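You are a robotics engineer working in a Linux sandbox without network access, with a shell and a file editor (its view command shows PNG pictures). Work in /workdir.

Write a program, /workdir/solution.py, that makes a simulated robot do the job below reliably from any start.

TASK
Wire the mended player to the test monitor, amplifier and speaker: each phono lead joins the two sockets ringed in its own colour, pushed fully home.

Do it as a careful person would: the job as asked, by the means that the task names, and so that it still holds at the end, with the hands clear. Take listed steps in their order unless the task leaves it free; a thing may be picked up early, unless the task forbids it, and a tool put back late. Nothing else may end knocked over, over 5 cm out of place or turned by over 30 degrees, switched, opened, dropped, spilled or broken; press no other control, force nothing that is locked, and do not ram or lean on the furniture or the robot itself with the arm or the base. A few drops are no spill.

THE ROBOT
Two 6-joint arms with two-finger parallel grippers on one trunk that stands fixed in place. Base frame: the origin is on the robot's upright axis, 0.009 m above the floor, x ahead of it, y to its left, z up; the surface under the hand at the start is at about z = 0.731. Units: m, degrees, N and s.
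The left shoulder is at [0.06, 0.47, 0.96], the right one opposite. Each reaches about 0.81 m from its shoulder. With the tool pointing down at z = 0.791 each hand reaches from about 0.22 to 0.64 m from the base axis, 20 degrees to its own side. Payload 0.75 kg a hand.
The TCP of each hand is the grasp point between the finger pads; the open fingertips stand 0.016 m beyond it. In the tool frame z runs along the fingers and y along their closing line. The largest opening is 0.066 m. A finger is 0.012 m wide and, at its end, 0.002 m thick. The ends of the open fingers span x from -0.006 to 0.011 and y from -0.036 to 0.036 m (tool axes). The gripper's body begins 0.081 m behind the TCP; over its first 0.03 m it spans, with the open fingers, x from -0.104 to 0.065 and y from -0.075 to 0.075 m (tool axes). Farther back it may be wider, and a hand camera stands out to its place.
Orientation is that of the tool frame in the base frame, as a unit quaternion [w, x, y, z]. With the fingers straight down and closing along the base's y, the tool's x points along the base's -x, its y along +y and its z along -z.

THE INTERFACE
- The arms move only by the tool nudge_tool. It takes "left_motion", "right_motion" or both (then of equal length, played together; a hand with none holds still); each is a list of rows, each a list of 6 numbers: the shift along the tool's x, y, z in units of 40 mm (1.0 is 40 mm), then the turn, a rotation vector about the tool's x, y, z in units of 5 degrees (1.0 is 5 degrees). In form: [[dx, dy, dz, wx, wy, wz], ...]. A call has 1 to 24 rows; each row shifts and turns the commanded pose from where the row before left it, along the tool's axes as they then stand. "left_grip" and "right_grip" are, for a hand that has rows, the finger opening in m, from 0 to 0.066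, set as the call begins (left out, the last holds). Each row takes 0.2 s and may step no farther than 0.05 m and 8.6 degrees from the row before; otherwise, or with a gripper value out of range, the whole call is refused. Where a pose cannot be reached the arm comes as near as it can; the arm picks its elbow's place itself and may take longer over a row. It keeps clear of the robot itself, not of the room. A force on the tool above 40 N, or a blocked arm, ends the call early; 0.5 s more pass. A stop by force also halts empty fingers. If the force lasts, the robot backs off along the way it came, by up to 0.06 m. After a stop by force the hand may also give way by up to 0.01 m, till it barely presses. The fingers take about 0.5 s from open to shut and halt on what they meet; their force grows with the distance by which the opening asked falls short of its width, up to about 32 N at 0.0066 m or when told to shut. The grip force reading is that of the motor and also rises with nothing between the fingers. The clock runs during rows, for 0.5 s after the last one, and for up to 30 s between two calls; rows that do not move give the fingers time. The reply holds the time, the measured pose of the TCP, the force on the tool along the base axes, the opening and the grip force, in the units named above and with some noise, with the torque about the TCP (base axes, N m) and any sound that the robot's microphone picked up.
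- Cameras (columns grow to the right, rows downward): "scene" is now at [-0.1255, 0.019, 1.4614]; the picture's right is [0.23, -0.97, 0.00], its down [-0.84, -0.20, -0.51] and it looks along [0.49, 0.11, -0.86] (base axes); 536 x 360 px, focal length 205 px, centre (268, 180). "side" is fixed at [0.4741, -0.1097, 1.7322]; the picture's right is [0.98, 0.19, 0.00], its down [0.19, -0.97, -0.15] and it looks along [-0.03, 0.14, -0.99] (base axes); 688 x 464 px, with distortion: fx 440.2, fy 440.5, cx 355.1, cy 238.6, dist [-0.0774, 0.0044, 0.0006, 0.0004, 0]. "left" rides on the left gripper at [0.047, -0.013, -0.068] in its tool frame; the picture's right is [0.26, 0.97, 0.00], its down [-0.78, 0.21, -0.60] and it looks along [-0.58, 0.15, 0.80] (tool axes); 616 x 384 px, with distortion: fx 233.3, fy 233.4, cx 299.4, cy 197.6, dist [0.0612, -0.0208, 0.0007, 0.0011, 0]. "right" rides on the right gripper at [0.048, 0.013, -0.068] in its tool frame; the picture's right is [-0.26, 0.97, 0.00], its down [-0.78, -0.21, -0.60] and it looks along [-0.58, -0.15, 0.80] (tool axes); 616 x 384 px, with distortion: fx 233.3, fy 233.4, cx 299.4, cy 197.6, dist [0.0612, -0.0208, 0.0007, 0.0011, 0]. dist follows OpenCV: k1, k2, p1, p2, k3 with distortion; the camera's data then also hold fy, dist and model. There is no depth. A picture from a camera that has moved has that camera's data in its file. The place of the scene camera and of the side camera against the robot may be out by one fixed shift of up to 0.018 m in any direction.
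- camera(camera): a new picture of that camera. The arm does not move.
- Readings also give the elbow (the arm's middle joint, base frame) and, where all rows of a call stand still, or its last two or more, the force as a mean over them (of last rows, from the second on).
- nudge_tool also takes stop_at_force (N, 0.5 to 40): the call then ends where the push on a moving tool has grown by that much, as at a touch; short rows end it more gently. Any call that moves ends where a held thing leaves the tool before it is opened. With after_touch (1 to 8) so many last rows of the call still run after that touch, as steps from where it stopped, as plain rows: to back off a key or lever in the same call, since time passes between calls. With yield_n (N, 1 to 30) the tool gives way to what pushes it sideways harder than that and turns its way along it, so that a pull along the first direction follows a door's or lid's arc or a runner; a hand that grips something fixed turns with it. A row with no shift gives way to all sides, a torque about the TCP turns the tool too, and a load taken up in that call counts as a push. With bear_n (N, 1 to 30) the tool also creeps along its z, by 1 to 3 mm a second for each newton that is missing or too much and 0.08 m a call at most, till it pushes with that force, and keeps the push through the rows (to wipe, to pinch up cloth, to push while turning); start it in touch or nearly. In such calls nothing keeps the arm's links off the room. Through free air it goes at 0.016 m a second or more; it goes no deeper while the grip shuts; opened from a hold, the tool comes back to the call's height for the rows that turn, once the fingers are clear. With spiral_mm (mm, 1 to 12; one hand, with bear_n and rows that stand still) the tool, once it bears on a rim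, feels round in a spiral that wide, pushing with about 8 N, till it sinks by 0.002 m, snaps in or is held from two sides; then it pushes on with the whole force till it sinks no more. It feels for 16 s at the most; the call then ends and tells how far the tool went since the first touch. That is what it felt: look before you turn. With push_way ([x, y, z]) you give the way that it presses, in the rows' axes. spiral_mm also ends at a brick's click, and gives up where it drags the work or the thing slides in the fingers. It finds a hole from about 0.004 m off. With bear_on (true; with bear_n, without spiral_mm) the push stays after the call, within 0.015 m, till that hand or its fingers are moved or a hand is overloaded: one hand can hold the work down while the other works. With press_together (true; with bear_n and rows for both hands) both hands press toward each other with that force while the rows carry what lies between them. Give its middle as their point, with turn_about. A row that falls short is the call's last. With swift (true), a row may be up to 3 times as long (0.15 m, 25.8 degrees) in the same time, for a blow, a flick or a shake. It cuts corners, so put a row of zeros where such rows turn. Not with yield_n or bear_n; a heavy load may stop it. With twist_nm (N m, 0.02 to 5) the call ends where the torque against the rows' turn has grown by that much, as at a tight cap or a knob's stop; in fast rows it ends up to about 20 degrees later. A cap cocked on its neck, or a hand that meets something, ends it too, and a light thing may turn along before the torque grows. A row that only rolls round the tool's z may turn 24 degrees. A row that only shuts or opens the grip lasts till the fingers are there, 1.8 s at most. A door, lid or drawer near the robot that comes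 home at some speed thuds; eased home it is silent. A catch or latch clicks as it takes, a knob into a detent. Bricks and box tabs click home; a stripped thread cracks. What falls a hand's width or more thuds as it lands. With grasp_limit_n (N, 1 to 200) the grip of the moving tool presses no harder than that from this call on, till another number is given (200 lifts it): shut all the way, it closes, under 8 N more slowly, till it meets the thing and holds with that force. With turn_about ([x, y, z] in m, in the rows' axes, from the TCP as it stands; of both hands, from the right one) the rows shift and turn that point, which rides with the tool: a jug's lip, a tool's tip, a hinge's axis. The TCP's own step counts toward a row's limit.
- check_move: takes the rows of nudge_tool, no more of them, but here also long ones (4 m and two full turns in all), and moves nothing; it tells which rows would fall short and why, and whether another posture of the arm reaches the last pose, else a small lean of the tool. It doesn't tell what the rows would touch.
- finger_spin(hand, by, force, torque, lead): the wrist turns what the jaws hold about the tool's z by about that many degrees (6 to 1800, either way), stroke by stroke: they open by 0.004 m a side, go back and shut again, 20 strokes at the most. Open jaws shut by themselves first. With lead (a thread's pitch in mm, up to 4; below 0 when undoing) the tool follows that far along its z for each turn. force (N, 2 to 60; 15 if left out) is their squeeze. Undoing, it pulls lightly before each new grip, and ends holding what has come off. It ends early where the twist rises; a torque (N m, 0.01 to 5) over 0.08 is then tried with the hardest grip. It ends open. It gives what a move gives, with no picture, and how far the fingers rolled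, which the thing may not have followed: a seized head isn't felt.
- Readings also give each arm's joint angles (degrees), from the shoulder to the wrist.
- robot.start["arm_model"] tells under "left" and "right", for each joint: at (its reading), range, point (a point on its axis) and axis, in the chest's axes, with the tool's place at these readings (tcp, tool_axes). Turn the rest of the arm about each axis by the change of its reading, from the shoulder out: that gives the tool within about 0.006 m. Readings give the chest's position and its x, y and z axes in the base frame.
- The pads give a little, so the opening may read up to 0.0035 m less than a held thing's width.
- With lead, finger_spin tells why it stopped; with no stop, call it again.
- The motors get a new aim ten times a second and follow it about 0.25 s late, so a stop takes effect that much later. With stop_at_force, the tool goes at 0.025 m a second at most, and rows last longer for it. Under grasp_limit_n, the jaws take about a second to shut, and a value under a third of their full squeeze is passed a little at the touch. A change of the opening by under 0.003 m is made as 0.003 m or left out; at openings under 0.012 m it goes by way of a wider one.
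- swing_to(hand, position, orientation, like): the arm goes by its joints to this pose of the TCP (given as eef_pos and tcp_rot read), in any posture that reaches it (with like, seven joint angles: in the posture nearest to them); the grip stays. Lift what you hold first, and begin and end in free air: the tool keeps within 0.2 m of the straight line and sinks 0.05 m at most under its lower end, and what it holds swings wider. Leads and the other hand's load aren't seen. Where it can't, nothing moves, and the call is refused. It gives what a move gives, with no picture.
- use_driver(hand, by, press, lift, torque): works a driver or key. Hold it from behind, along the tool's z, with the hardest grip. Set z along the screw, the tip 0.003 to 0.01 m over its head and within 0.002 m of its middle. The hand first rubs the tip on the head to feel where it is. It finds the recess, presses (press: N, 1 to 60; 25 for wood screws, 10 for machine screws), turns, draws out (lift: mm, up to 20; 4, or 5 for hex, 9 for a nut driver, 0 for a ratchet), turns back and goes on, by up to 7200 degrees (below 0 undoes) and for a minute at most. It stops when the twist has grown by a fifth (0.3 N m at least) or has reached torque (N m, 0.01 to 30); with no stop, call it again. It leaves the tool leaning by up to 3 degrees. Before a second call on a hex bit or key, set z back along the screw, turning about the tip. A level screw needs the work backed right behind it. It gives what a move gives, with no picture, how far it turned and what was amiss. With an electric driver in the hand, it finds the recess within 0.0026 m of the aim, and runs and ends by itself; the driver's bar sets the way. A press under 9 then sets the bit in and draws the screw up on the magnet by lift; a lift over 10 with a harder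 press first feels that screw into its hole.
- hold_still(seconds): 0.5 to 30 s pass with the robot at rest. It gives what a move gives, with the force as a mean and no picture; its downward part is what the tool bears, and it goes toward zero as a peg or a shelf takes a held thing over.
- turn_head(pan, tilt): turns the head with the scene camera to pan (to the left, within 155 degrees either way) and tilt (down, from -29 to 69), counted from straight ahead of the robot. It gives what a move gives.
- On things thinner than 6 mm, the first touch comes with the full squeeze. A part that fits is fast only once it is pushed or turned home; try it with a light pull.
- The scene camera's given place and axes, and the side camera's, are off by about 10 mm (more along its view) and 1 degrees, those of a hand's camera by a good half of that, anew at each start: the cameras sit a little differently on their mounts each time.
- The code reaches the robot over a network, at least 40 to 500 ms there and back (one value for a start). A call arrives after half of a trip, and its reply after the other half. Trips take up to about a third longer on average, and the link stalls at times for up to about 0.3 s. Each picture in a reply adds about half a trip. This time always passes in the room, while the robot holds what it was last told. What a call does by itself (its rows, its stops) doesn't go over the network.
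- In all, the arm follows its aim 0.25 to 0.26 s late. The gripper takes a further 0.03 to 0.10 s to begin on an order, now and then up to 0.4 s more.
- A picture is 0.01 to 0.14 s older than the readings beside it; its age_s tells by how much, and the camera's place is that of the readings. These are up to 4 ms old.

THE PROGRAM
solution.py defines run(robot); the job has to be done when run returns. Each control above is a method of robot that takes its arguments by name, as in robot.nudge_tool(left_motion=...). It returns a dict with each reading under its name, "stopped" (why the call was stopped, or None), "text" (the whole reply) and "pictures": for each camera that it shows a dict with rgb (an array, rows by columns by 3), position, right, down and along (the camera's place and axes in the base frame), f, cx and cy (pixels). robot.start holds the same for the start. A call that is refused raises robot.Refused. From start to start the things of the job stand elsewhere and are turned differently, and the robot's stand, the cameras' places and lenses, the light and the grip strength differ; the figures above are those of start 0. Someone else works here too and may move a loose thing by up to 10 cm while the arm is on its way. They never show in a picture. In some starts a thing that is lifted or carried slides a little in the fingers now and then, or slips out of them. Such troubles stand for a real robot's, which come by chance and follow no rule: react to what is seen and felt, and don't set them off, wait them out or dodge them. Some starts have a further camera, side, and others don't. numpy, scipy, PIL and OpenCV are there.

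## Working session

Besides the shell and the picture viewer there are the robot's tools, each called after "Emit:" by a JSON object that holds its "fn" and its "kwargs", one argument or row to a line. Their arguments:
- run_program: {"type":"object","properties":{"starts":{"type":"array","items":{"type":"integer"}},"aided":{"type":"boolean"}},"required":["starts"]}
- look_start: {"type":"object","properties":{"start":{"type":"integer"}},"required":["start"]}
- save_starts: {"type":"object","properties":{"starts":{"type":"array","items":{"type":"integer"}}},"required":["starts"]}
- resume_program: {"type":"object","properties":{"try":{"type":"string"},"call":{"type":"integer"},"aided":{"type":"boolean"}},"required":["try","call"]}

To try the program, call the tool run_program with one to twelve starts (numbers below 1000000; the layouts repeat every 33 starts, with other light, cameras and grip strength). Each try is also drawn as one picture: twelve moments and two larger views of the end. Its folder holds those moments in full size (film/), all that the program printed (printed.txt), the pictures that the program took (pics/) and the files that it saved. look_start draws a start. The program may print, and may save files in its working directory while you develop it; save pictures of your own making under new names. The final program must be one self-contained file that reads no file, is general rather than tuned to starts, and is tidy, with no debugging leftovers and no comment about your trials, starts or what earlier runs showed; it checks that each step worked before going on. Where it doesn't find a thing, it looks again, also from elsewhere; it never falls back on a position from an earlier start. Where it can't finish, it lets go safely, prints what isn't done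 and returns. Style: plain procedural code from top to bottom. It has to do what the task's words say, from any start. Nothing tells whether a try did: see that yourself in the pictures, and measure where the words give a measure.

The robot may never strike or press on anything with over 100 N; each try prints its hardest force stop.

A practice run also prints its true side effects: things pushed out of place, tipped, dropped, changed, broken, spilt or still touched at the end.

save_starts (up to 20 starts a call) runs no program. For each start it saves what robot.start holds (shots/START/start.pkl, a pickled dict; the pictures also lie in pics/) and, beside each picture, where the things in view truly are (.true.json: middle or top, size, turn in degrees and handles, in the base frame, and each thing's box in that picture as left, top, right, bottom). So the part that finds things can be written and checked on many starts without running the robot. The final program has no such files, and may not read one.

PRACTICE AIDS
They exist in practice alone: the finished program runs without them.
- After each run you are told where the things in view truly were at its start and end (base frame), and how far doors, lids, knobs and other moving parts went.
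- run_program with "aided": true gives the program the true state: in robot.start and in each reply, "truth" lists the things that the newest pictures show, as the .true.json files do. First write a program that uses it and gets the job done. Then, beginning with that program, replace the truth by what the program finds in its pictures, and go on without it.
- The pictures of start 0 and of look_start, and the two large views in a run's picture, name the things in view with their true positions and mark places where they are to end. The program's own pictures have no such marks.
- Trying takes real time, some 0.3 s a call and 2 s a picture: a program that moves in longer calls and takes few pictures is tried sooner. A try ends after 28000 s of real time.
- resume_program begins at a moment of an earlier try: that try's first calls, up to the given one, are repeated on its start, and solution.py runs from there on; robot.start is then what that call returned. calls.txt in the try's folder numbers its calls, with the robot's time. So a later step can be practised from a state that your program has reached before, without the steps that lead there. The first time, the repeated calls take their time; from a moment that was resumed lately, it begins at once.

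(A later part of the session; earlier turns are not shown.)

```bash
cd /workdir; mkdir -p tmp; cat > tmp/ov.py <<'E'
import json,pickle,numpy as np,cv2
ims=[];ims2=[]
for i in range(33):
    s=pickle.load(open(f'shots/{i}/start.pkl','rb'))
    T={}
    for c in ['scene','side','left','right']:
        try:d=json.load(open(f'shots/{i}/pics/000_{c}.true.json'))
        except: continue
        for t in d['things']: T[(t['name'],tuple(t['centre']))]=t
    print('==',i,list(s['pictures']),s['left_eef_pos'],s['right_eef_pos'],s['chest position'],s['head pan, tilt'], {k:(v['rgb'].shape[:2],v['f']) for k,v in s['pictures'].items()})
    print('   ',' | '.join(f"{t['name'].split()[1][:4]} {t['centre']} {t['size']} {t['yaw']}" for t in T.values() if 'phono' not in t['name']))
    print('   ',' | '.join(f"{t['name'][:1]} {t['centre'][:2]} {t['yaw']}" for t in T.values() if 'plug' in t['name']))
    ims.append(cv2.resize(s['pictures']['scene']['rgb'],(536,360)))
    ims2.append(cv2.resize(s['pictures']['side']['rgb'],(536,360)))
for n,I in (('scene',ims),('side',ims2)):
  for k in range(3):
    L=I[k*12:k*12+12]
    while len(L)<12:L.append(L[0]*0)
    cv2.imwrite(f'tmp/{n}{k}.png',np.vstack([np.hstack(L[j*3:j*3+3]) for j in range(4)])[:,:,::-1])
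E
python3 tmp/ov.py
```

```text
== 0 ['scene', 'right', 'left', 'side'] [0.3647, 0.2052, 1.045] [0.3185, -0.1536, 1.0314] [-0.0, -0.0, 0.9598] [13.1, 59.7] {'scene': ((360, 536), 205.1), 'right': ((384, 616), 233.3), 'left': ((384, 616), 233.3), 'side': ((464, 688), 440.2)}
    moni [0.606, 0.33, 0.828] [0.17, 0.188, 0.193] -86.0 | play [0.62, 0.09, 0.766] [0.26, 0.18, 0.069] -90.0 | ampl [0.622, -0.165, 0.775] [0.22, 0.18, 0.087] -90.0 | spea [0.606, -0.384, 0.833] [0.13, 0.183, 0.203] -102.0
    y [0.289, 0.137] -25.0 | y [0.329, 0.12] -28.0 | w [0.454, 0.067] 170.0 | w [0.497, 0.058] -13.0 | r [0.431, -0.095] -27.0 | r [0.471, -0.113] 159.0 | b [0.334, -0.017] 156.0 | b [0.374, -0.035] 156.0
== 1 ['scene', 'right', 'left', 'side'] [0.33, 0.1268, 1.0265] [0.3727, -0.1871, 0.9912] [0.0, -0.0, 0.9601] [5.9, 45.2] {'scene': ((360, 536), 241.6), 'right': ((384, 616), 233.3), 'left': ((384, 616), 233.3), 'side': ((464, 688), 574.2)}
    spea [0.615, -0.364, 0.834] [0.13, 0.183, 0.203] -91.0 | ampl [0.63, -0.158, 0.776] [0.22, 0.18, 0.087] -83.0 | moni [0.57, 0.323, 0.829] [0.17, 0.188, 0.193] -83.0 | play [0.6, 0.095, 0.767] [0.26, 0.18, 0.069] -83.0
    y [0.312, 0.016] -169.0 | y [0.355, 0.024] 9.0 | w [0.386, 0.093] -172.0 | w [0.416, 0.125] -141.0 | r [0.343, -0.053] -3.0 | r [0.387, -0.054] -179.0 | b [0.3, -0.134] -178.0 | b [0.344, -0.133] -178.0
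== 2 ['scene', 'right', 'left', 'side'] [0.3326, 0.1187, 0.9765] [0.3196, -0.151, 1.0385] [-0.0001, 0.0, 0.9599] [-8.9, 56.0] {'scene': ((360, 536), 272.9), 'right': ((384, 616), 233.3), 'left': ((384, 616), 233.3), 'side': ((464, 688), 530.9)}
    play [0.584, 0.067, 0.773] [0.26, 0.18, 0.069] -92.0 | moni [0.588, 0.297, 0.835] [0.17, 0.188, 0.193] -92.0 | ampl [0.575, -0.188, 0.782] [0.22, 0.18, 0.087] -92.0 | spea [0.567, -0.377, 0.84] [0.13, 0.183, 0.203] -92.0
    y [0.301, 0.14] 14.0 | y [0.344, 0.151] 11.0 | w [0.407, 0.133] 166.0 | w [0.45, 0.122] 166.0 | r [0.321, 0.031] -22.0 | r [0.362, 0.015] 161.0 | b [0.253, -0.172] -159.0 | b [0.294, -0.156] -159.0
== 3 ['scene', 'right', 'left', 'side'] [0.2954, 0.1958, 1.1019] [0.2805, -0.0667, 1.0531] [-0.0001, 0.0, 0.9599] [9.4, 60.1] {'scene': ((360, 536), 243.3), 'right': ((384, 616), 233.3), 'left': ((384, 616), 233.3), 'side': ((464, 688), 428.4)}
    moni [0.544, 0.352, 0.831] [0.17, 0.188, 0.193] -85.0 | ampl [0.587, -0.132, 0.778] [0.22, 0.18, 0.087] -85.0 | play [0.567, 0.123, 0.769] [0.26, 0.18, 0.069] -85.0
    y [0.264, 0.133] 157.0 | y [0.305, 0.119] 153.0 | w [0.378, 0.089] -165.0 | w [0.42, 0.104] -165.0 | r [0.364, -0.064] -1.0 | r [0.408, -0.065] -180.0 | b [0.287, -0.166] -157.0 | b [0.328, -0.156] -174.0
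== 4 ['scene', 'right', 'left', 'side'] [0.3379, 0.1033, 0.9815] [0.3325, -0.1148, 0.982] [-0.0, -0.0, 0.9599] [-10.2, 48.0] {'scene': ((360, 536), 202.7), 'right': ((384, 616), 233.3), 'left': ((384, 616), 233.3), 'side': ((464, 688), 452.1)}
    play [0.6, 0.063, 0.779] [0.26, 0.18, 0.069] -92.0 | ampl [0.591, -0.192, 0.788] [0.22, 0.18, 0.087] -92.0 | moni [0.604, 0.293, 0.841] [0.17, 0.188, 0.193] -92.0 | spea [0.568, -0.386, 0.846] [0.13, 0.183, 0.203] -90.0
    y [0.316, 0.168] -2.0 | y [0.36, 0.167] -5.0 | w [0.429, 0.121] 146.0 | w [0.465, 0.096] -35.0 | r [0.418, -0.018] 11.0 | r [0.461, -0.009] 10.0 | b [0.277, -0.164] -158.0 | b [0.318, -0.148] -158.0
== 5 ['scene', 'right', 'left', 'side'] [0.2676, 0.1126, 1.0738] [0.3715, -0.1897, 1.018] [-0.0, 0.0001, 0.9598] [-4.4, 53.8] {'scene': ((360, 536), 239.7), 'right': ((384, 616), 233.3), 'left': ((384, 616), 233.3), 'side': ((464, 688), 568.2)}
    ampl [0.669, -0.16, 0.78] [0.22, 0.18, 0.087] -84.0 | spea [0.679, -0.357, 0.838] [0.13, 0.183, 0.203] -83.0
    y [0.305, 0.032] 12.0 | y [0.348, 0.041] 9.0 | w [0.461, -0.032] -146.0 | w [0.497, -0.008] 29.0 | r [0.484, -0.185] 3.0 | r [0.528, -0.181] -171.0 | b [0.258, -0.019] 152.0 | b [0.296, -0.04] 150.0
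== 6 ['scene', 'right', 'left', 'side'] [0.2849, 0.0504, 1.0558] [0.4113, -0.3632, 1.0505] [0.0, -0.0, 0.9601] [5.6, 56.5] {'scene': ((360, 536), 235.4), 'right': ((384, 616), 233.3), 'left': ((384, 616), 233.3), 'side': ((464, 688), 467.8)}
    spea [0.556, -0.478, 0.839] [0.13, 0.183, 0.203] -95.0 | ampl [0.573, -0.288, 0.781] [0.22, 0.18, 0.087] -95.0 | moni [0.591, 0.21, 0.834] [0.17, 0.188, 0.193] -91.0 | play [0.594, -0.034, 0.772] [0.26, 0.18, 0.069] -95.0
    y [0.288, 0.07] 3.0 | y [0.332, 0.073] 0.0 | w [0.371, -0.11] 150.0 | w [0.409, -0.133] 148.0 | r [0.359, -0.233] -12.0 | r [0.402, -0.241] 174.0 | b [0.21, -0.083] 173.0 | b [0.254, -0.088] 173.0
== 7 ['scene', 'right', 'left', 'side'] [0.3497, 0.0452, 0.971] [0.3785, -0.3159, 1.0564] [0.0, -0.0, 0.9601] [-10.5, 43.8] {'scene': ((360, 536), 271.9), 'right': ((384, 616), 233.3), 'left': ((384, 616), 233.3), 'side': ((464, 688), 595.0)}
    spea [0.562, -0.469, 0.836] [0.13, 0.183, 0.203] -97.0 | play [0.606, -0.019, 0.769] [0.26, 0.18, 0.069] -94.0 | moni [0.62, 0.211, 0.831] [0.17, 0.188, 0.193] -94.0 | ampl [0.587, -0.273, 0.778] [0.22, 0.18, 0.087] -94.0
    y [0.329, 0.169] -42.0 | y [0.362, 0.14] -46.0 | w [0.437, 0.067] 142.0 | w [0.471, 0.039] 147.0 | r [0.36, -0.128] 171.0 | r [0.404, -0.134] 170.0 | b [0.326, -0.239] 173.0 | b [0.37, -0.245] 176.0
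== 8 ['scene', 'right', 'left', 'side'] [0.3325, 0.1209, 1.0176] [0.2603, -0.1262, 1.0733] [-0.0, 0.0001, 0.9601] [-1.2, 59.3] {'scene': ((360, 536), 206.4), 'right': ((384, 616), 233.3), 'left': ((384, 616), 233.3), 'side': ((464, 688), 526.5)}
    play [0.659, 0.08, 0.77] [0.26, 0.18, 0.069] -91.0 | moni [0.635, 0.317, 0.832] [0.17, 0.188, 0.193] -87.0
    y [0.34, 0.053] -37.0 | y [0.376, 0.028] -44.0 | w [0.447, 0.048] 161.0 | w [0.488, 0.033] -20.0 | r [0.432, -0.018] 152.0 | r [0.471, -0.039] -29.0 | b [0.338, -0.144] -133.0 | b [0.393, -0.143] 11.0
== 9 ['scene', 'right', 'left', 'side'] [0.3054, 0.1789, 1.0641] [0.3326, -0.1187, 1.0488] [0.0, 0.0, 0.9598] [-2.1, 57.0] {'scene': ((360, 536), 245.6), 'right': ((384, 616), 233.3), 'left': ((384, 616), 233.3), 'side': ((464, 688), 593.3)}
    moni [0.488, 0.368, 0.833] [0.17, 0.188, 0.193] -79.0 | ampl [0.561, -0.129, 0.78] [0.22, 0.18, 0.087] -84.0 | play [0.535, 0.125, 0.771] [0.26, 0.18, 0.069] -84.0 | spea [0.571, -0.321, 0.838] [0.13, 0.183, 0.203] -83.0
    y [0.364, 0.01] 43.0 | y [0.396, 0.04] 43.0 | w [0.298, 0.084] -159.0 | w [0.34, 0.098] 19.0 | r [0.368, -0.114] 9.0 | r [0.411, -0.105] -165.0 | b [0.194, -0.064] -152.0 | b [0.233, -0.044] -152.0
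== 10 ['scene', 'right', 'left', 'side'] [0.3314, 0.1223, 1.0124] [0.263, -0.1199, 1.0769] [0.0001, -0.0, 0.9602] [3.4, 44.1] {'scene': ((360, 536), 245.6), 'right': ((384, 616), 233.3), 'left': ((384, 616), 233.3), 'side': ((464, 688), 595.0)}
    moni [0.608, 0.306, 0.83] [0.17, 0.188, 0.193] -86.0 | play [0.635, 0.067, 0.768] [0.26, 0.18, 0.069] -91.0
    y [0.345, 0.194] -1.0 | y [0.389, 0.194] -4.0 | w [0.423, 0.113] 174.0 | w [0.466, 0.108] -11.0 | r [0.425, -0.105] 8.0 | r [0.468, -0.098] -166.0 | b [0.329, -0.1] 180.0 | b [0.373, -0.101] 180.0
== 11 ['scene', 'right', 'left', 'side'] [0.3433, 0.0816, 1.0041] [0.3048, -0.18, 1.0813] [0.0003, -0.0, 0.96] [-3.3, 41.5] {'scene': ((360, 536), 222.5), 'right': ((384, 616), 233.3), 'left': ((384, 616), 233.3), 'side': ((464, 688), 473.7)}
    play [0.595, 0.052, 0.767] [0.26, 0.18, 0.069] -85.0 | moni [0.572, 0.281, 0.829] [0.17, 0.188, 0.193] -85.0 | ampl [0.615, -0.202, 0.776] [0.22, 0.18, 0.087] -85.0
    y [0.431, -0.046] -20.0 | y [0.473, -0.06] -20.0 | w [0.4, 0.114] -175.0 | w [0.443, 0.117] 0.0 | r [0.42, -0.156] -22.0 | r [0.462, -0.17] 167.0 | b [0.337, -0.119] -143.0 | b [0.373, -0.094] -145.0
== 12 ['scene', 'right', 'left', 'side'] [0.3357, 0.1111, 1.0014] [0.367, -0.198, 1.0139] [-0.0, -0.0001, 0.96] [3.6, 46.9] {'scene': ((360, 536), 226.5), 'right': ((384, 616), 233.3), 'left': ((384, 616), 233.3), 'side': ((464, 688), 555.0)}
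    moni [0.551, 0.242, 0.84] [0.17, 0.188, 0.193] -90.0 | ampl [0.582, -0.25, 0.787] [0.22, 0.18, 0.087] -89.0 | play [0.578, 0.005, 0.778] [0.26, 0.18, 0.069] -89.0 | spea [0.571, -0.451, 0.845] [0.13, 0.183, 0.203] -94.0
    y [0.316, -0.074] -34.0 | y [0.353, -0.099] -37.0 | w [0.369, 0.072] 151.0 | w [0.407, 0.05] -30.0 | r [0.408, -0.089] -9.0 | r [0.452, -0.097] -16.0 | b [0.353, -0.224] -175.0 | b [0.398, -0.217] 0.0
== 13 ['scene', 'right', 'left', 'side'] [0.3403, 0.094, 0.9761] [0.3092, -0.1713, 1.0851] [0.0002, 0.0002, 0.9601] [-5.1, 41.9] {'scene': ((360, 536), 226.7), 'right': ((384, 616), 233.3), 'left': ((384, 616), 233.3), 'side': ((464, 688), 595.0)}
    play [0.604, 0.062, 0.773] [0.26, 0.18, 0.069] -86.0 | moni [0.583, 0.291, 0.835] [0.17, 0.188, 0.193] -86.0 | ampl [0.623, -0.192, 0.782] [0.22, 0.18, 0.087] -86.0
    y [0.322, 0.015] 4.0 | y [0.366, 0.019] 1.0 | w [0.44, 0.101] -169.0 | w [0.483, 0.108] 6.0 | r [0.43, -0.166] 27.0 | r [0.471, -0.146] 23.0 | b [0.326, -0.199] -141.0 | b [0.362, -0.174] -143.0
== 14 ['scene', 'right', 'left', 'side'] [0.2641, 0.1203, 1.0765] [0.4003, -0.2435, 1.0213] [-0.0001, -0.0002, 0.9602] [-5.2, 54.2] {'scene': ((360, 536), 228.4), 'right': ((384, 616), 233.3), 'left': ((384, 616), 233.3), 'side': ((464, 688), 429.9)}
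    spea [0.534, -0.413, 0.835] [0.13, 0.183, 0.203] -94.0 | ampl [0.566, -0.223, 0.777] [0.22, 0.18, 0.087] -95.0 | play [0.589, 0.031, 0.768] [0.26, 0.18, 0.069] -95.0 | moni [0.585, 0.263, 0.83] [0.17, 0.188, 0.193] -95.0
    y [0.284, 0.06] -36.0 | y [0.32, 0.034] -39.0 | w [0.41, -0.013] 167.0 | w [0.452, -0.023] 167.0 | r [0.363, -0.14] -168.0 | r [0.406, -0.132] -158.0 | b [0.332, -0.23] 177.0 | b [0.376, -0.233] 177.0
== 15 ['scene', 'right', 'left', 'side'] [0.3703, 0.1937, 1.0102] [0.2632, -0.1201, 1.0762] [0.0, -0.0002, 0.96] [-5.3, 63.5] {'scene': ((360, 536), 235.1), 'right': ((384, 616), 233.3), 'left': ((384, 616), 233.3), 'side': ((464, 688), 583.2)}
    moni [0.528, 0.338, 0.831] [0.17, 0.188, 0.193] -87.0 | play [0.544, 0.109, 0.769] [0.26, 0.18, 0.069] -87.0 | ampl [0.558, -0.146, 0.778] [0.22, 0.18, 0.087] -87.0 | spea [0.567, -0.336, 0.836] [0.13, 0.183, 0.203] -87.0
    y [0.369, 0.012] 19.0 | y [0.41, 0.028] -116.0 | w [0.301, 0.079] -147.0 | w [0.339, 0.102] 26.0 | r [0.397, -0.067] 11.0 | r [0.443, -0.079] 21.0 | b [0.253, -0.09] -151.0 | b [0.291, -0.069] -152.0
== 16 ['scene', 'right', 'left', 'side'] [0.3733, 0.1868, 1.0141] [0.3313, -0.1211, 0.9849] [-0.0, -0.0001, 0.9601] [-2.0, 53.8] {'scene': ((360, 536), 263.3), 'right': ((384, 616), 233.3), 'left': ((384, 616), 233.3), 'side': ((464, 688), 471.2)}
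    moni [0.591, 0.336, 0.844] [0.17, 0.188, 0.193] -86.0 | play [0.611, 0.107, 0.781] [0.26, 0.18, 0.069] -86.0 | ampl [0.63, -0.147, 0.79] [0.22, 0.18, 0.087] -86.0 | spea [0.642, -0.337, 0.848] [0.13, 0.183, 0.203] -86.0
    y [0.287, 0.065] -1.0 | y [0.331, 0.065] -4.0 | w [0.446, 0.136] 174.0 | w [0.49, 0.131] 174.0 | r [0.412, -0.047] 14.0 | r [0.454, -0.035] -161.0 | b [0.281, -0.052] -152.0 | b [0.32, -0.032] -152.0
== 17 ['scene', 'right', 'left', 'side'] [0.32, 0.1514, 1.0598] [0.3614, -0.2086, 1.0407] [0.0, 0.0, 0.96] [-8.1, 48.8] {'scene': ((360, 536), 255.0), 'right': ((384, 616), 233.3), 'left': ((384, 616), 233.3), 'side': ((464, 688), 595.0)}
    ampl [0.66, -0.188, 0.791] [0.22, 0.18, 0.087] -86.0 | spea [0.67, -0.378, 0.849] [0.13, 0.183, 0.203] -86.0 | moni [0.625, 0.295, 0.844] [0.17, 0.188, 0.193] -86.0 | play [0.643, 0.066, 0.782] [0.26, 0.18, 0.069] -86.0
    y [0.369, 0.151] 89.0 | y [0.409, 0.17] 11.0 | w [0.437, 0.003] -149.0 | w [0.475, 0.024] 23.0 | r [0.495, -0.221] 22.0 | r [0.535, -0.203] -154.0 | b [0.331, -0.059] 153.0 | b [0.37, -0.079] 153.0
== 18 ['scene', 'right', 'left', 'side'] [0.3298, 0.1259, 0.9838] [0.3774, -0.176, 0.9838] [0.0002, 0.0001, 0.96] [1.2, 43.9] {'scene': ((360, 536), 224.9), 'right': ((384, 616), 233.3), 'left': ((384, 616), 233.3), 'side': ((464, 688), 473.1)}
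    ampl [0.668, -0.154, 0.789] [0.22, 0.18, 0.087] -84.0 | play [0.641, 0.1, 0.78] [0.26, 0.18, 0.069] -84.0 | moni [0.612, 0.328, 0.842] [0.17, 0.188, 0.193] -84.0 | spea [0.686, -0.343, 0.847] [0.13, 0.183, 0.203] -84.0
    y [0.332, 0.06] -20.0 | y [0.371, 0.045] -2.0 | w [0.456, -0.031] -159.0 | w [0.497, -0.016] -159.0 | r [0.463, -0.133] 0.0 | r [0.507, -0.131] -174.0 | b [0.303, -0.1] 162.0 | b [0.345, -0.114] 162.0
== 19 ['scene', 'right', 'left', 'side'] [0.305, 0.1788, 1.0712] [0.3361, -0.1067, 1.03] [0.0, -0.0001, 0.96] [13.4, 42.0] {'scene': ((360, 536), 205.3), 'right': ((384, 616), 233.3), 'left': ((384, 616), 233.3), 'side': ((464, 688), 553.3)}
    ampl [0.636, -0.14, 0.774] [0.22, 0.18, 0.087] -85.0 | moni [0.592, 0.343, 0.827] [0.17, 0.188, 0.193] -85.0 | spea [0.634, -0.347, 0.832] [0.13, 0.183, 0.203] -92.0 | play [0.615, 0.114, 0.765] [0.26, 0.18, 0.069] -85.0
    y [0.335, 0.098] 19.0 | y [0.376, 0.113] 16.0 | w [0.448, 0.097] -178.0 | w [0.492, 0.098] -3.0 | r [0.447, -0.089] 8.0 | r [0.491, -0.081] -167.0 | b [0.374, -0.024] -162.0 | b [0.416, -0.01] -162.0
== 20 ['scene', 'right', 'left', 'side'] [0.3195, 0.1531, 1.0399] [0.3359, -0.1058, 1.02] [-0.0001, 0.0002, 0.96] [-8.6, 43.3] {'scene': ((360, 536), 228.1), 'right': ((384, 616), 233.3), 'left': ((384, 616), 233.3), 'side': ((464, 688), 585.8)}
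    ampl [0.614, -0.137, 0.775] [0.22, 0.18, 0.087] -85.0 | moni [0.562, 0.361, 0.828] [0.17, 0.188, 0.193] -81.0 | play [0.593, 0.117, 0.766] [0.26, 0.18, 0.069] -85.0 | spea [0.628, -0.327, 0.833] [0.13, 0.183, 0.203] -85.0
    y [0.436, 0.025] 3.0 | y [0.48, 0.028] 3.0 | w [0.38, 0.128] -180.0 | w [0.424, 0.128] -4.0 | r [0.406, -0.046] 11.0 | r [0.449, -0.045] -3.0 | b [0.306, -0.131] -152.0 | b [0.345, -0.112] 12.0
== 21 ['scene', 'right', 'left', 'side'] [0.3333, 0.118, 1.038] [0.3602, -0.2106, 1.0412] [0.0001, -0.0001, 0.96] [-10.0, 51.3] {'scene': ((360, 536), 248.3), 'right': ((384, 616), 233.3), 'left': ((384, 616), 233.3), 'side': ((464, 688), 595.0)}
    ampl [0.525, -0.221, 0.79] [0.22, 0.18, 0.087] -94.0 | spea [0.487, -0.43, 0.847] [0.13, 0.183, 0.203] -107.0 | moni [0.532, 0.267, 0.842] [0.17, 0.188, 0.193] -92.0 | play [0.541, 0.034, 0.78] [0.26, 0.18, 0.069] -94.0
    y [0.254, -0.047] 25.0 | y [0.293, -0.028] 22.0 | w [0.364, 0.039] 164.0 | w [0.406, 0.026] -19.0 | r [0.337, -0.118] 24.0 | r [0.377, -0.1] -152.0 | b [0.254, -0.174] 159.0 | b [0.294, -0.19] 159.0
== 22 ['scene', 'right', 'left', 'side'] [0.323, 0.1445, 0.9914] [0.3665, -0.1988, 0.9945] [-0.0001, -0.0001, 0.9601] [14.5, 57.0] {'scene': ((360, 536), 200.4), 'right': ((384, 616), 233.3), 'left': ((384, 616), 233.3), 'side': ((464, 688), 476.1)}
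    ampl [0.646, -0.178, 0.774] [0.22, 0.18, 0.087] -85.0 | moni [0.587, 0.312, 0.827] [0.17, 0.188, 0.193] -81.0 | spea [0.651, -0.371, 0.832] [0.13, 0.183, 0.203] -85.0 | play [0.625, 0.076, 0.765] [0.26, 0.18, 0.069] -85.0
    y [0.341, -0.016] 36.0 | y [0.377, 0.01] 33.0 | w [0.395, 0.099] -164.0 | w [0.438, 0.11] 11.0 | r [0.447, -0.04] -15.0 | r [0.49, -0.052] -15.0 | b [0.26, -0.106] 31.0 | b [0.285, -0.065] 39.0
== 23 ['scene', 'right', 'left', 'side'] [0.3045, 0.181, 1.0753] [0.336, -0.1031, 0.9718] [0.0001, -0.0, 0.96] [-6.9, 45.6] {'scene': ((360, 536), 260.0), 'right': ((384, 616), 233.3), 'left': ((384, 616), 233.3), 'side': ((464, 688), 421.7)}
    ampl [0.657, -0.131, 0.778] [0.22, 0.18, 0.087] -84.0 | moni [0.581, 0.373, 0.831] [0.17, 0.188, 0.193] -68.0 | play [0.632, 0.123, 0.769] [0.26, 0.18, 0.069] -84.0 | spea [0.673, -0.32, 0.836] [0.13, 0.183, 0.203] -84.0
    y [0.401, 0.022] -12.0 | y [0.444, 0.013] -12.0 | w [0.422, 0.146] -152.0 | w [0.461, 0.165] 22.0 | r [0.477, -0.074] -12.0 | r [0.52, -0.081] 172.0 | b [0.438, -0.169] 178.0 | b [0.483, -0.17] -2.0
== 24 ['scene', 'right', 'left', 'side'] [0.342, 0.0863, 0.9771] [0.3126, -0.1649, 1.071] [-0.0001, -0.0001, 0.9601] [7.5, 54.4] {'scene': ((360, 536), 204.1), 'right': ((384, 616), 233.3), 'left': ((384, 616), 233.3), 'side': ((464, 688), 449.7)}
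    moni [0.566, 0.265, 0.837] [0.17, 0.188, 0.193] -85.0 | play [0.591, 0.027, 0.775] [0.26, 0.18, 0.069] -89.0 | ampl [0.596, -0.228, 0.784] [0.22, 0.18, 0.087] -89.0 | spea [0.597, -0.418, 0.842] [0.13, 0.183, 0.203] -89.0
    y [0.374, -0.08] -4.0 | y [0.417, -0.082] -6.0 | w [0.401, 0.083] 147.0 | w [0.463, 0.077] 176.0 | r [0.294, -0.051] -11.0 | r [0.338, -0.058] -101.0 | b [0.272, -0.164] -153.0 | b [0.311, -0.143] -149.0
== 25 ['scene', 'right', 'left', 'side'] [0.3255, 0.1393, 1.0167] [0.3232, -0.1427, 1.0269] [-0.0, -0.0, 0.96] [5.3, 57.0] {'scene': ((360, 536), 250.7), 'right': ((384, 616), 233.3), 'left': ((384, 616), 233.3), 'side': ((464, 688), 478.9)}
    moni [0.562, 0.339, 0.842] [0.17, 0.188, 0.193] -85.0 | play [0.608, 0.103, 0.78] [0.26, 0.18, 0.069] -86.0 | ampl [0.624, -0.151, 0.789] [0.22, 0.18, 0.087] -86.0 | spea [0.634, -0.341, 0.847] [0.13, 0.183, 0.203] -86.0
    y [0.314, 0.181] -13.0 | y [0.357, 0.172] -8.0 | w [0.363, 0.09] -5.0 | w [0.406, 0.084] -6.0 | r [0.456, -0.17] -1.0 | r [0.5, -0.169] -175.0 | b [0.238, -0.056] -163.0 | b [0.28, -0.043] -163.0
== 26 ['scene', 'right', 'left', 'side'] [0.36, 0.2134, 1.0457] [0.3391, -0.0959, 1.0069] [-0.0, 0.0, 0.9599] [-2.7, 48.1] {'scene': ((360, 536), 265.5), 'right': ((384, 616), 233.3), 'left': ((384, 616), 233.3), 'side': ((464, 688), 442.6)}
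    moni [0.55, 0.355, 0.841] [0.17, 0.188, 0.193] -71.0 | ampl [0.617, -0.151, 0.788] [0.22, 0.18, 0.087] -86.0 | play [0.601, 0.103, 0.779] [0.26, 0.18, 0.069] -86.0 | spea [0.628, -0.341, 0.847] [0.13, 0.183, 0.203] -86.0
    y [0.307, 0.223] 16.0 | y [0.349, 0.236] 13.0 | w [0.427, 0.02] -174.0 | w [0.471, 0.023] 1.0 | r [0.313, -0.04] 19.0 | r [0.354, -0.024] -155.0 | b [0.443, -0.217] -163.0 | b [0.486, -0.204] 16.0
== 27 ['scene', 'right', 'left', 'side'] [0.3557, 0.2192, 1.0663] [0.3324, -0.1165, 0.994] [0.0001, 0.0, 0.96] [-6.5, 45.7] {'scene': ((360, 536), 218.2), 'right': ((384, 616), 233.3), 'left': ((384, 616), 233.3), 'side': ((464, 688), 429.7)}
    moni [0.57, 0.352, 0.83] [0.17, 0.188, 0.193] -83.0 | ampl [0.631, -0.129, 0.777] [0.22, 0.18, 0.087] -83.0 | play [0.601, 0.124, 0.768] [0.26, 0.18, 0.069] -83.0 | spea [0.652, -0.318, 0.835] [0.13, 0.183, 0.203] -83.0
    y [0.291, 0.157] 28.0 | y [0.328, 0.18] 59.0 | w [0.423, 0.044] -137.0 | w [0.456, 0.073] 34.0 | r [0.301, -0.004] -150.0 | r [0.342, 0.012] -154.0 | b [0.404, -0.142] -160.0 | b [0.446, -0.128] -160.0
== 28 ['scene', 'right', 'left', 'side'] [0.3503, 0.0367, 1.0137] [0.3552, -0.3353, 1.1021] [0.0001, -0.0001, 0.9602] [1.8, 49.3] {'scene': ((360, 536), 269.9), 'right': ((384, 616), 233.3), 'left': ((384, 616), 233.3), 'side': ((464, 688), 511.4)}
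    moni [0.611, 0.186, 0.835] [0.17, 0.188, 0.193] -91.0 | play [0.594, -0.059, 0.773] [0.26, 0.18, 0.069] -96.0 | spea [0.544, -0.502, 0.84] [0.13, 0.183, 0.203] -96.0 | ampl [0.566, -0.313, 0.782] [0.22, 0.18, 0.087] -96.0
    y [0.277, -0.077] -13.0 | y [0.321, -0.083] -11.0 | w [0.361, 0.048] -175.0 | w [0.426, 0.081] 23.0 | r [0.406, -0.134] -16.0 | r [0.449, -0.144] 170.0 | b [0.298, -0.159] -178.0 | b [0.342, -0.159] -178.0
== 29 ['scene', 'right', 'left', 'side'] [0.3156, 0.1618, 1.0984] [0.3317, -0.1203, 1.0313] [0.0, 0.0001, 0.96] [3.2, 53.6] {'scene': ((360, 536), 252.6), 'right': ((384, 616), 233.3), 'left': ((384, 616), 233.3), 'side': ((464, 688), 453.4)}
    ampl [0.617, -0.177, 0.782] [0.22, 0.18, 0.087] -92.0 | spea [0.595, -0.374, 0.84] [0.13, 0.183, 0.203] -97.0 | moni [0.628, 0.308, 0.835] [0.17, 0.188, 0.193] -92.0 | play [0.625, 0.078, 0.773] [0.26, 0.18, 0.069] -92.0
    y [0.294, 0.076] -13.0 | y [0.337, 0.066] -16.0 | w [0.452, 0.17] 164.0 | w [0.494, 0.157] -19.0 | r [0.425, -0.093] 15.0 | r [0.467, -0.081] 15.0 | b [0.256, -0.051] -164.0 | b [0.298, -0.04] -164.0
== 30 ['scene', 'right', 'left', 'side'] [0.3486, 0.0525, 1.0152] [0.3344, -0.2513, 1.0984] [0.0001, -0.0, 0.96] [-0.2, 58.0] {'scene': ((360, 536), 208.2), 'right': ((384, 616), 233.3), 'left': ((384, 616), 233.3), 'side': ((464, 688), 595.0)}
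    moni [0.594, 0.216, 0.831] [0.17, 0.188, 0.193] -84.0 | play [0.613, -0.023, 0.769] [0.26, 0.18, 0.069] -88.0 | ampl [0.624, -0.278, 0.778] [0.22, 0.18, 0.087] -88.0
    y [0.338, 0.03] 20.0 | y [0.379, 0.045] 17.0 | w [0.451, -0.097] -156.0 | w [0.492, -0.081] 19.0 | r [0.417, -0.216] -6.0 | r [0.462, -0.22] -14.0 | b [0.3, -0.195] 14.0 | b [0.34, -0.191] 6.0
== 31 ['scene', 'right', 'left', 'side'] [0.3066, 0.1785, 1.0858] [0.338, -0.0989, 1.0198] [0.0001, -0.0001, 0.9601] [13.4, 53.8] {'scene': ((360, 536), 234.6), 'right': ((384, 616), 233.3), 'left': ((384, 616), 233.3), 'side': ((464, 688), 595.0)}
    ampl [0.658, -0.143, 0.777] [0.22, 0.18, 0.087] -86.0 | spea [0.66, -0.338, 0.835] [0.13, 0.183, 0.203] -87.0 | moni [0.607, 0.352, 0.83] [0.17, 0.188, 0.193] -82.0 | play [0.639, 0.111, 0.768] [0.26, 0.18, 0.069] -86.0
    y [0.305, 0.092] -19.0 | y [0.347, 0.079] -22.0 | w [0.441, 0.084] -178.0 | w [0.485, 0.085] -3.0 | r [0.469, -0.018] 27.0 | r [0.508, 0.002] 27.0 | b [0.378, -0.156] -141.0 | b [0.412, -0.129] -141.0
== 32 ['scene', 'right', 'left', 'side'] [0.3089, 0.174, 1.0719] [0.315, -0.1597, 1.0476] [0.0001, 0.0001, 0.9598] [-19.8, 55.2] {'scene': ((360, 536), 212.4), 'right': ((384, 616), 233.3), 'left': ((384, 616), 233.3), 'side': ((464, 688), 466.0)}
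    ampl [0.632, -0.164, 0.783] [0.22, 0.18, 0.087] -90.0 | spea [0.619, -0.359, 0.841] [0.13, 0.183, 0.203] -91.0 | moni [0.626, 0.321, 0.836] [0.17, 0.188, 0.193] -90.0 | play [0.631, 0.091, 0.774] [0.26, 0.18, 0.069] -90.0
    y [0.342, 0.084] -170.0 | y [0.38, 0.075] 174.0 | w [0.438, 0.094] 24.0 | w [0.47, 0.126] -165.0 | r [0.416, -0.096] 4.0 | r [0.459, -0.091] -170.0 | b [0.355, -0.2] 171.0 | b [0.398, -0.208] 171.0
```

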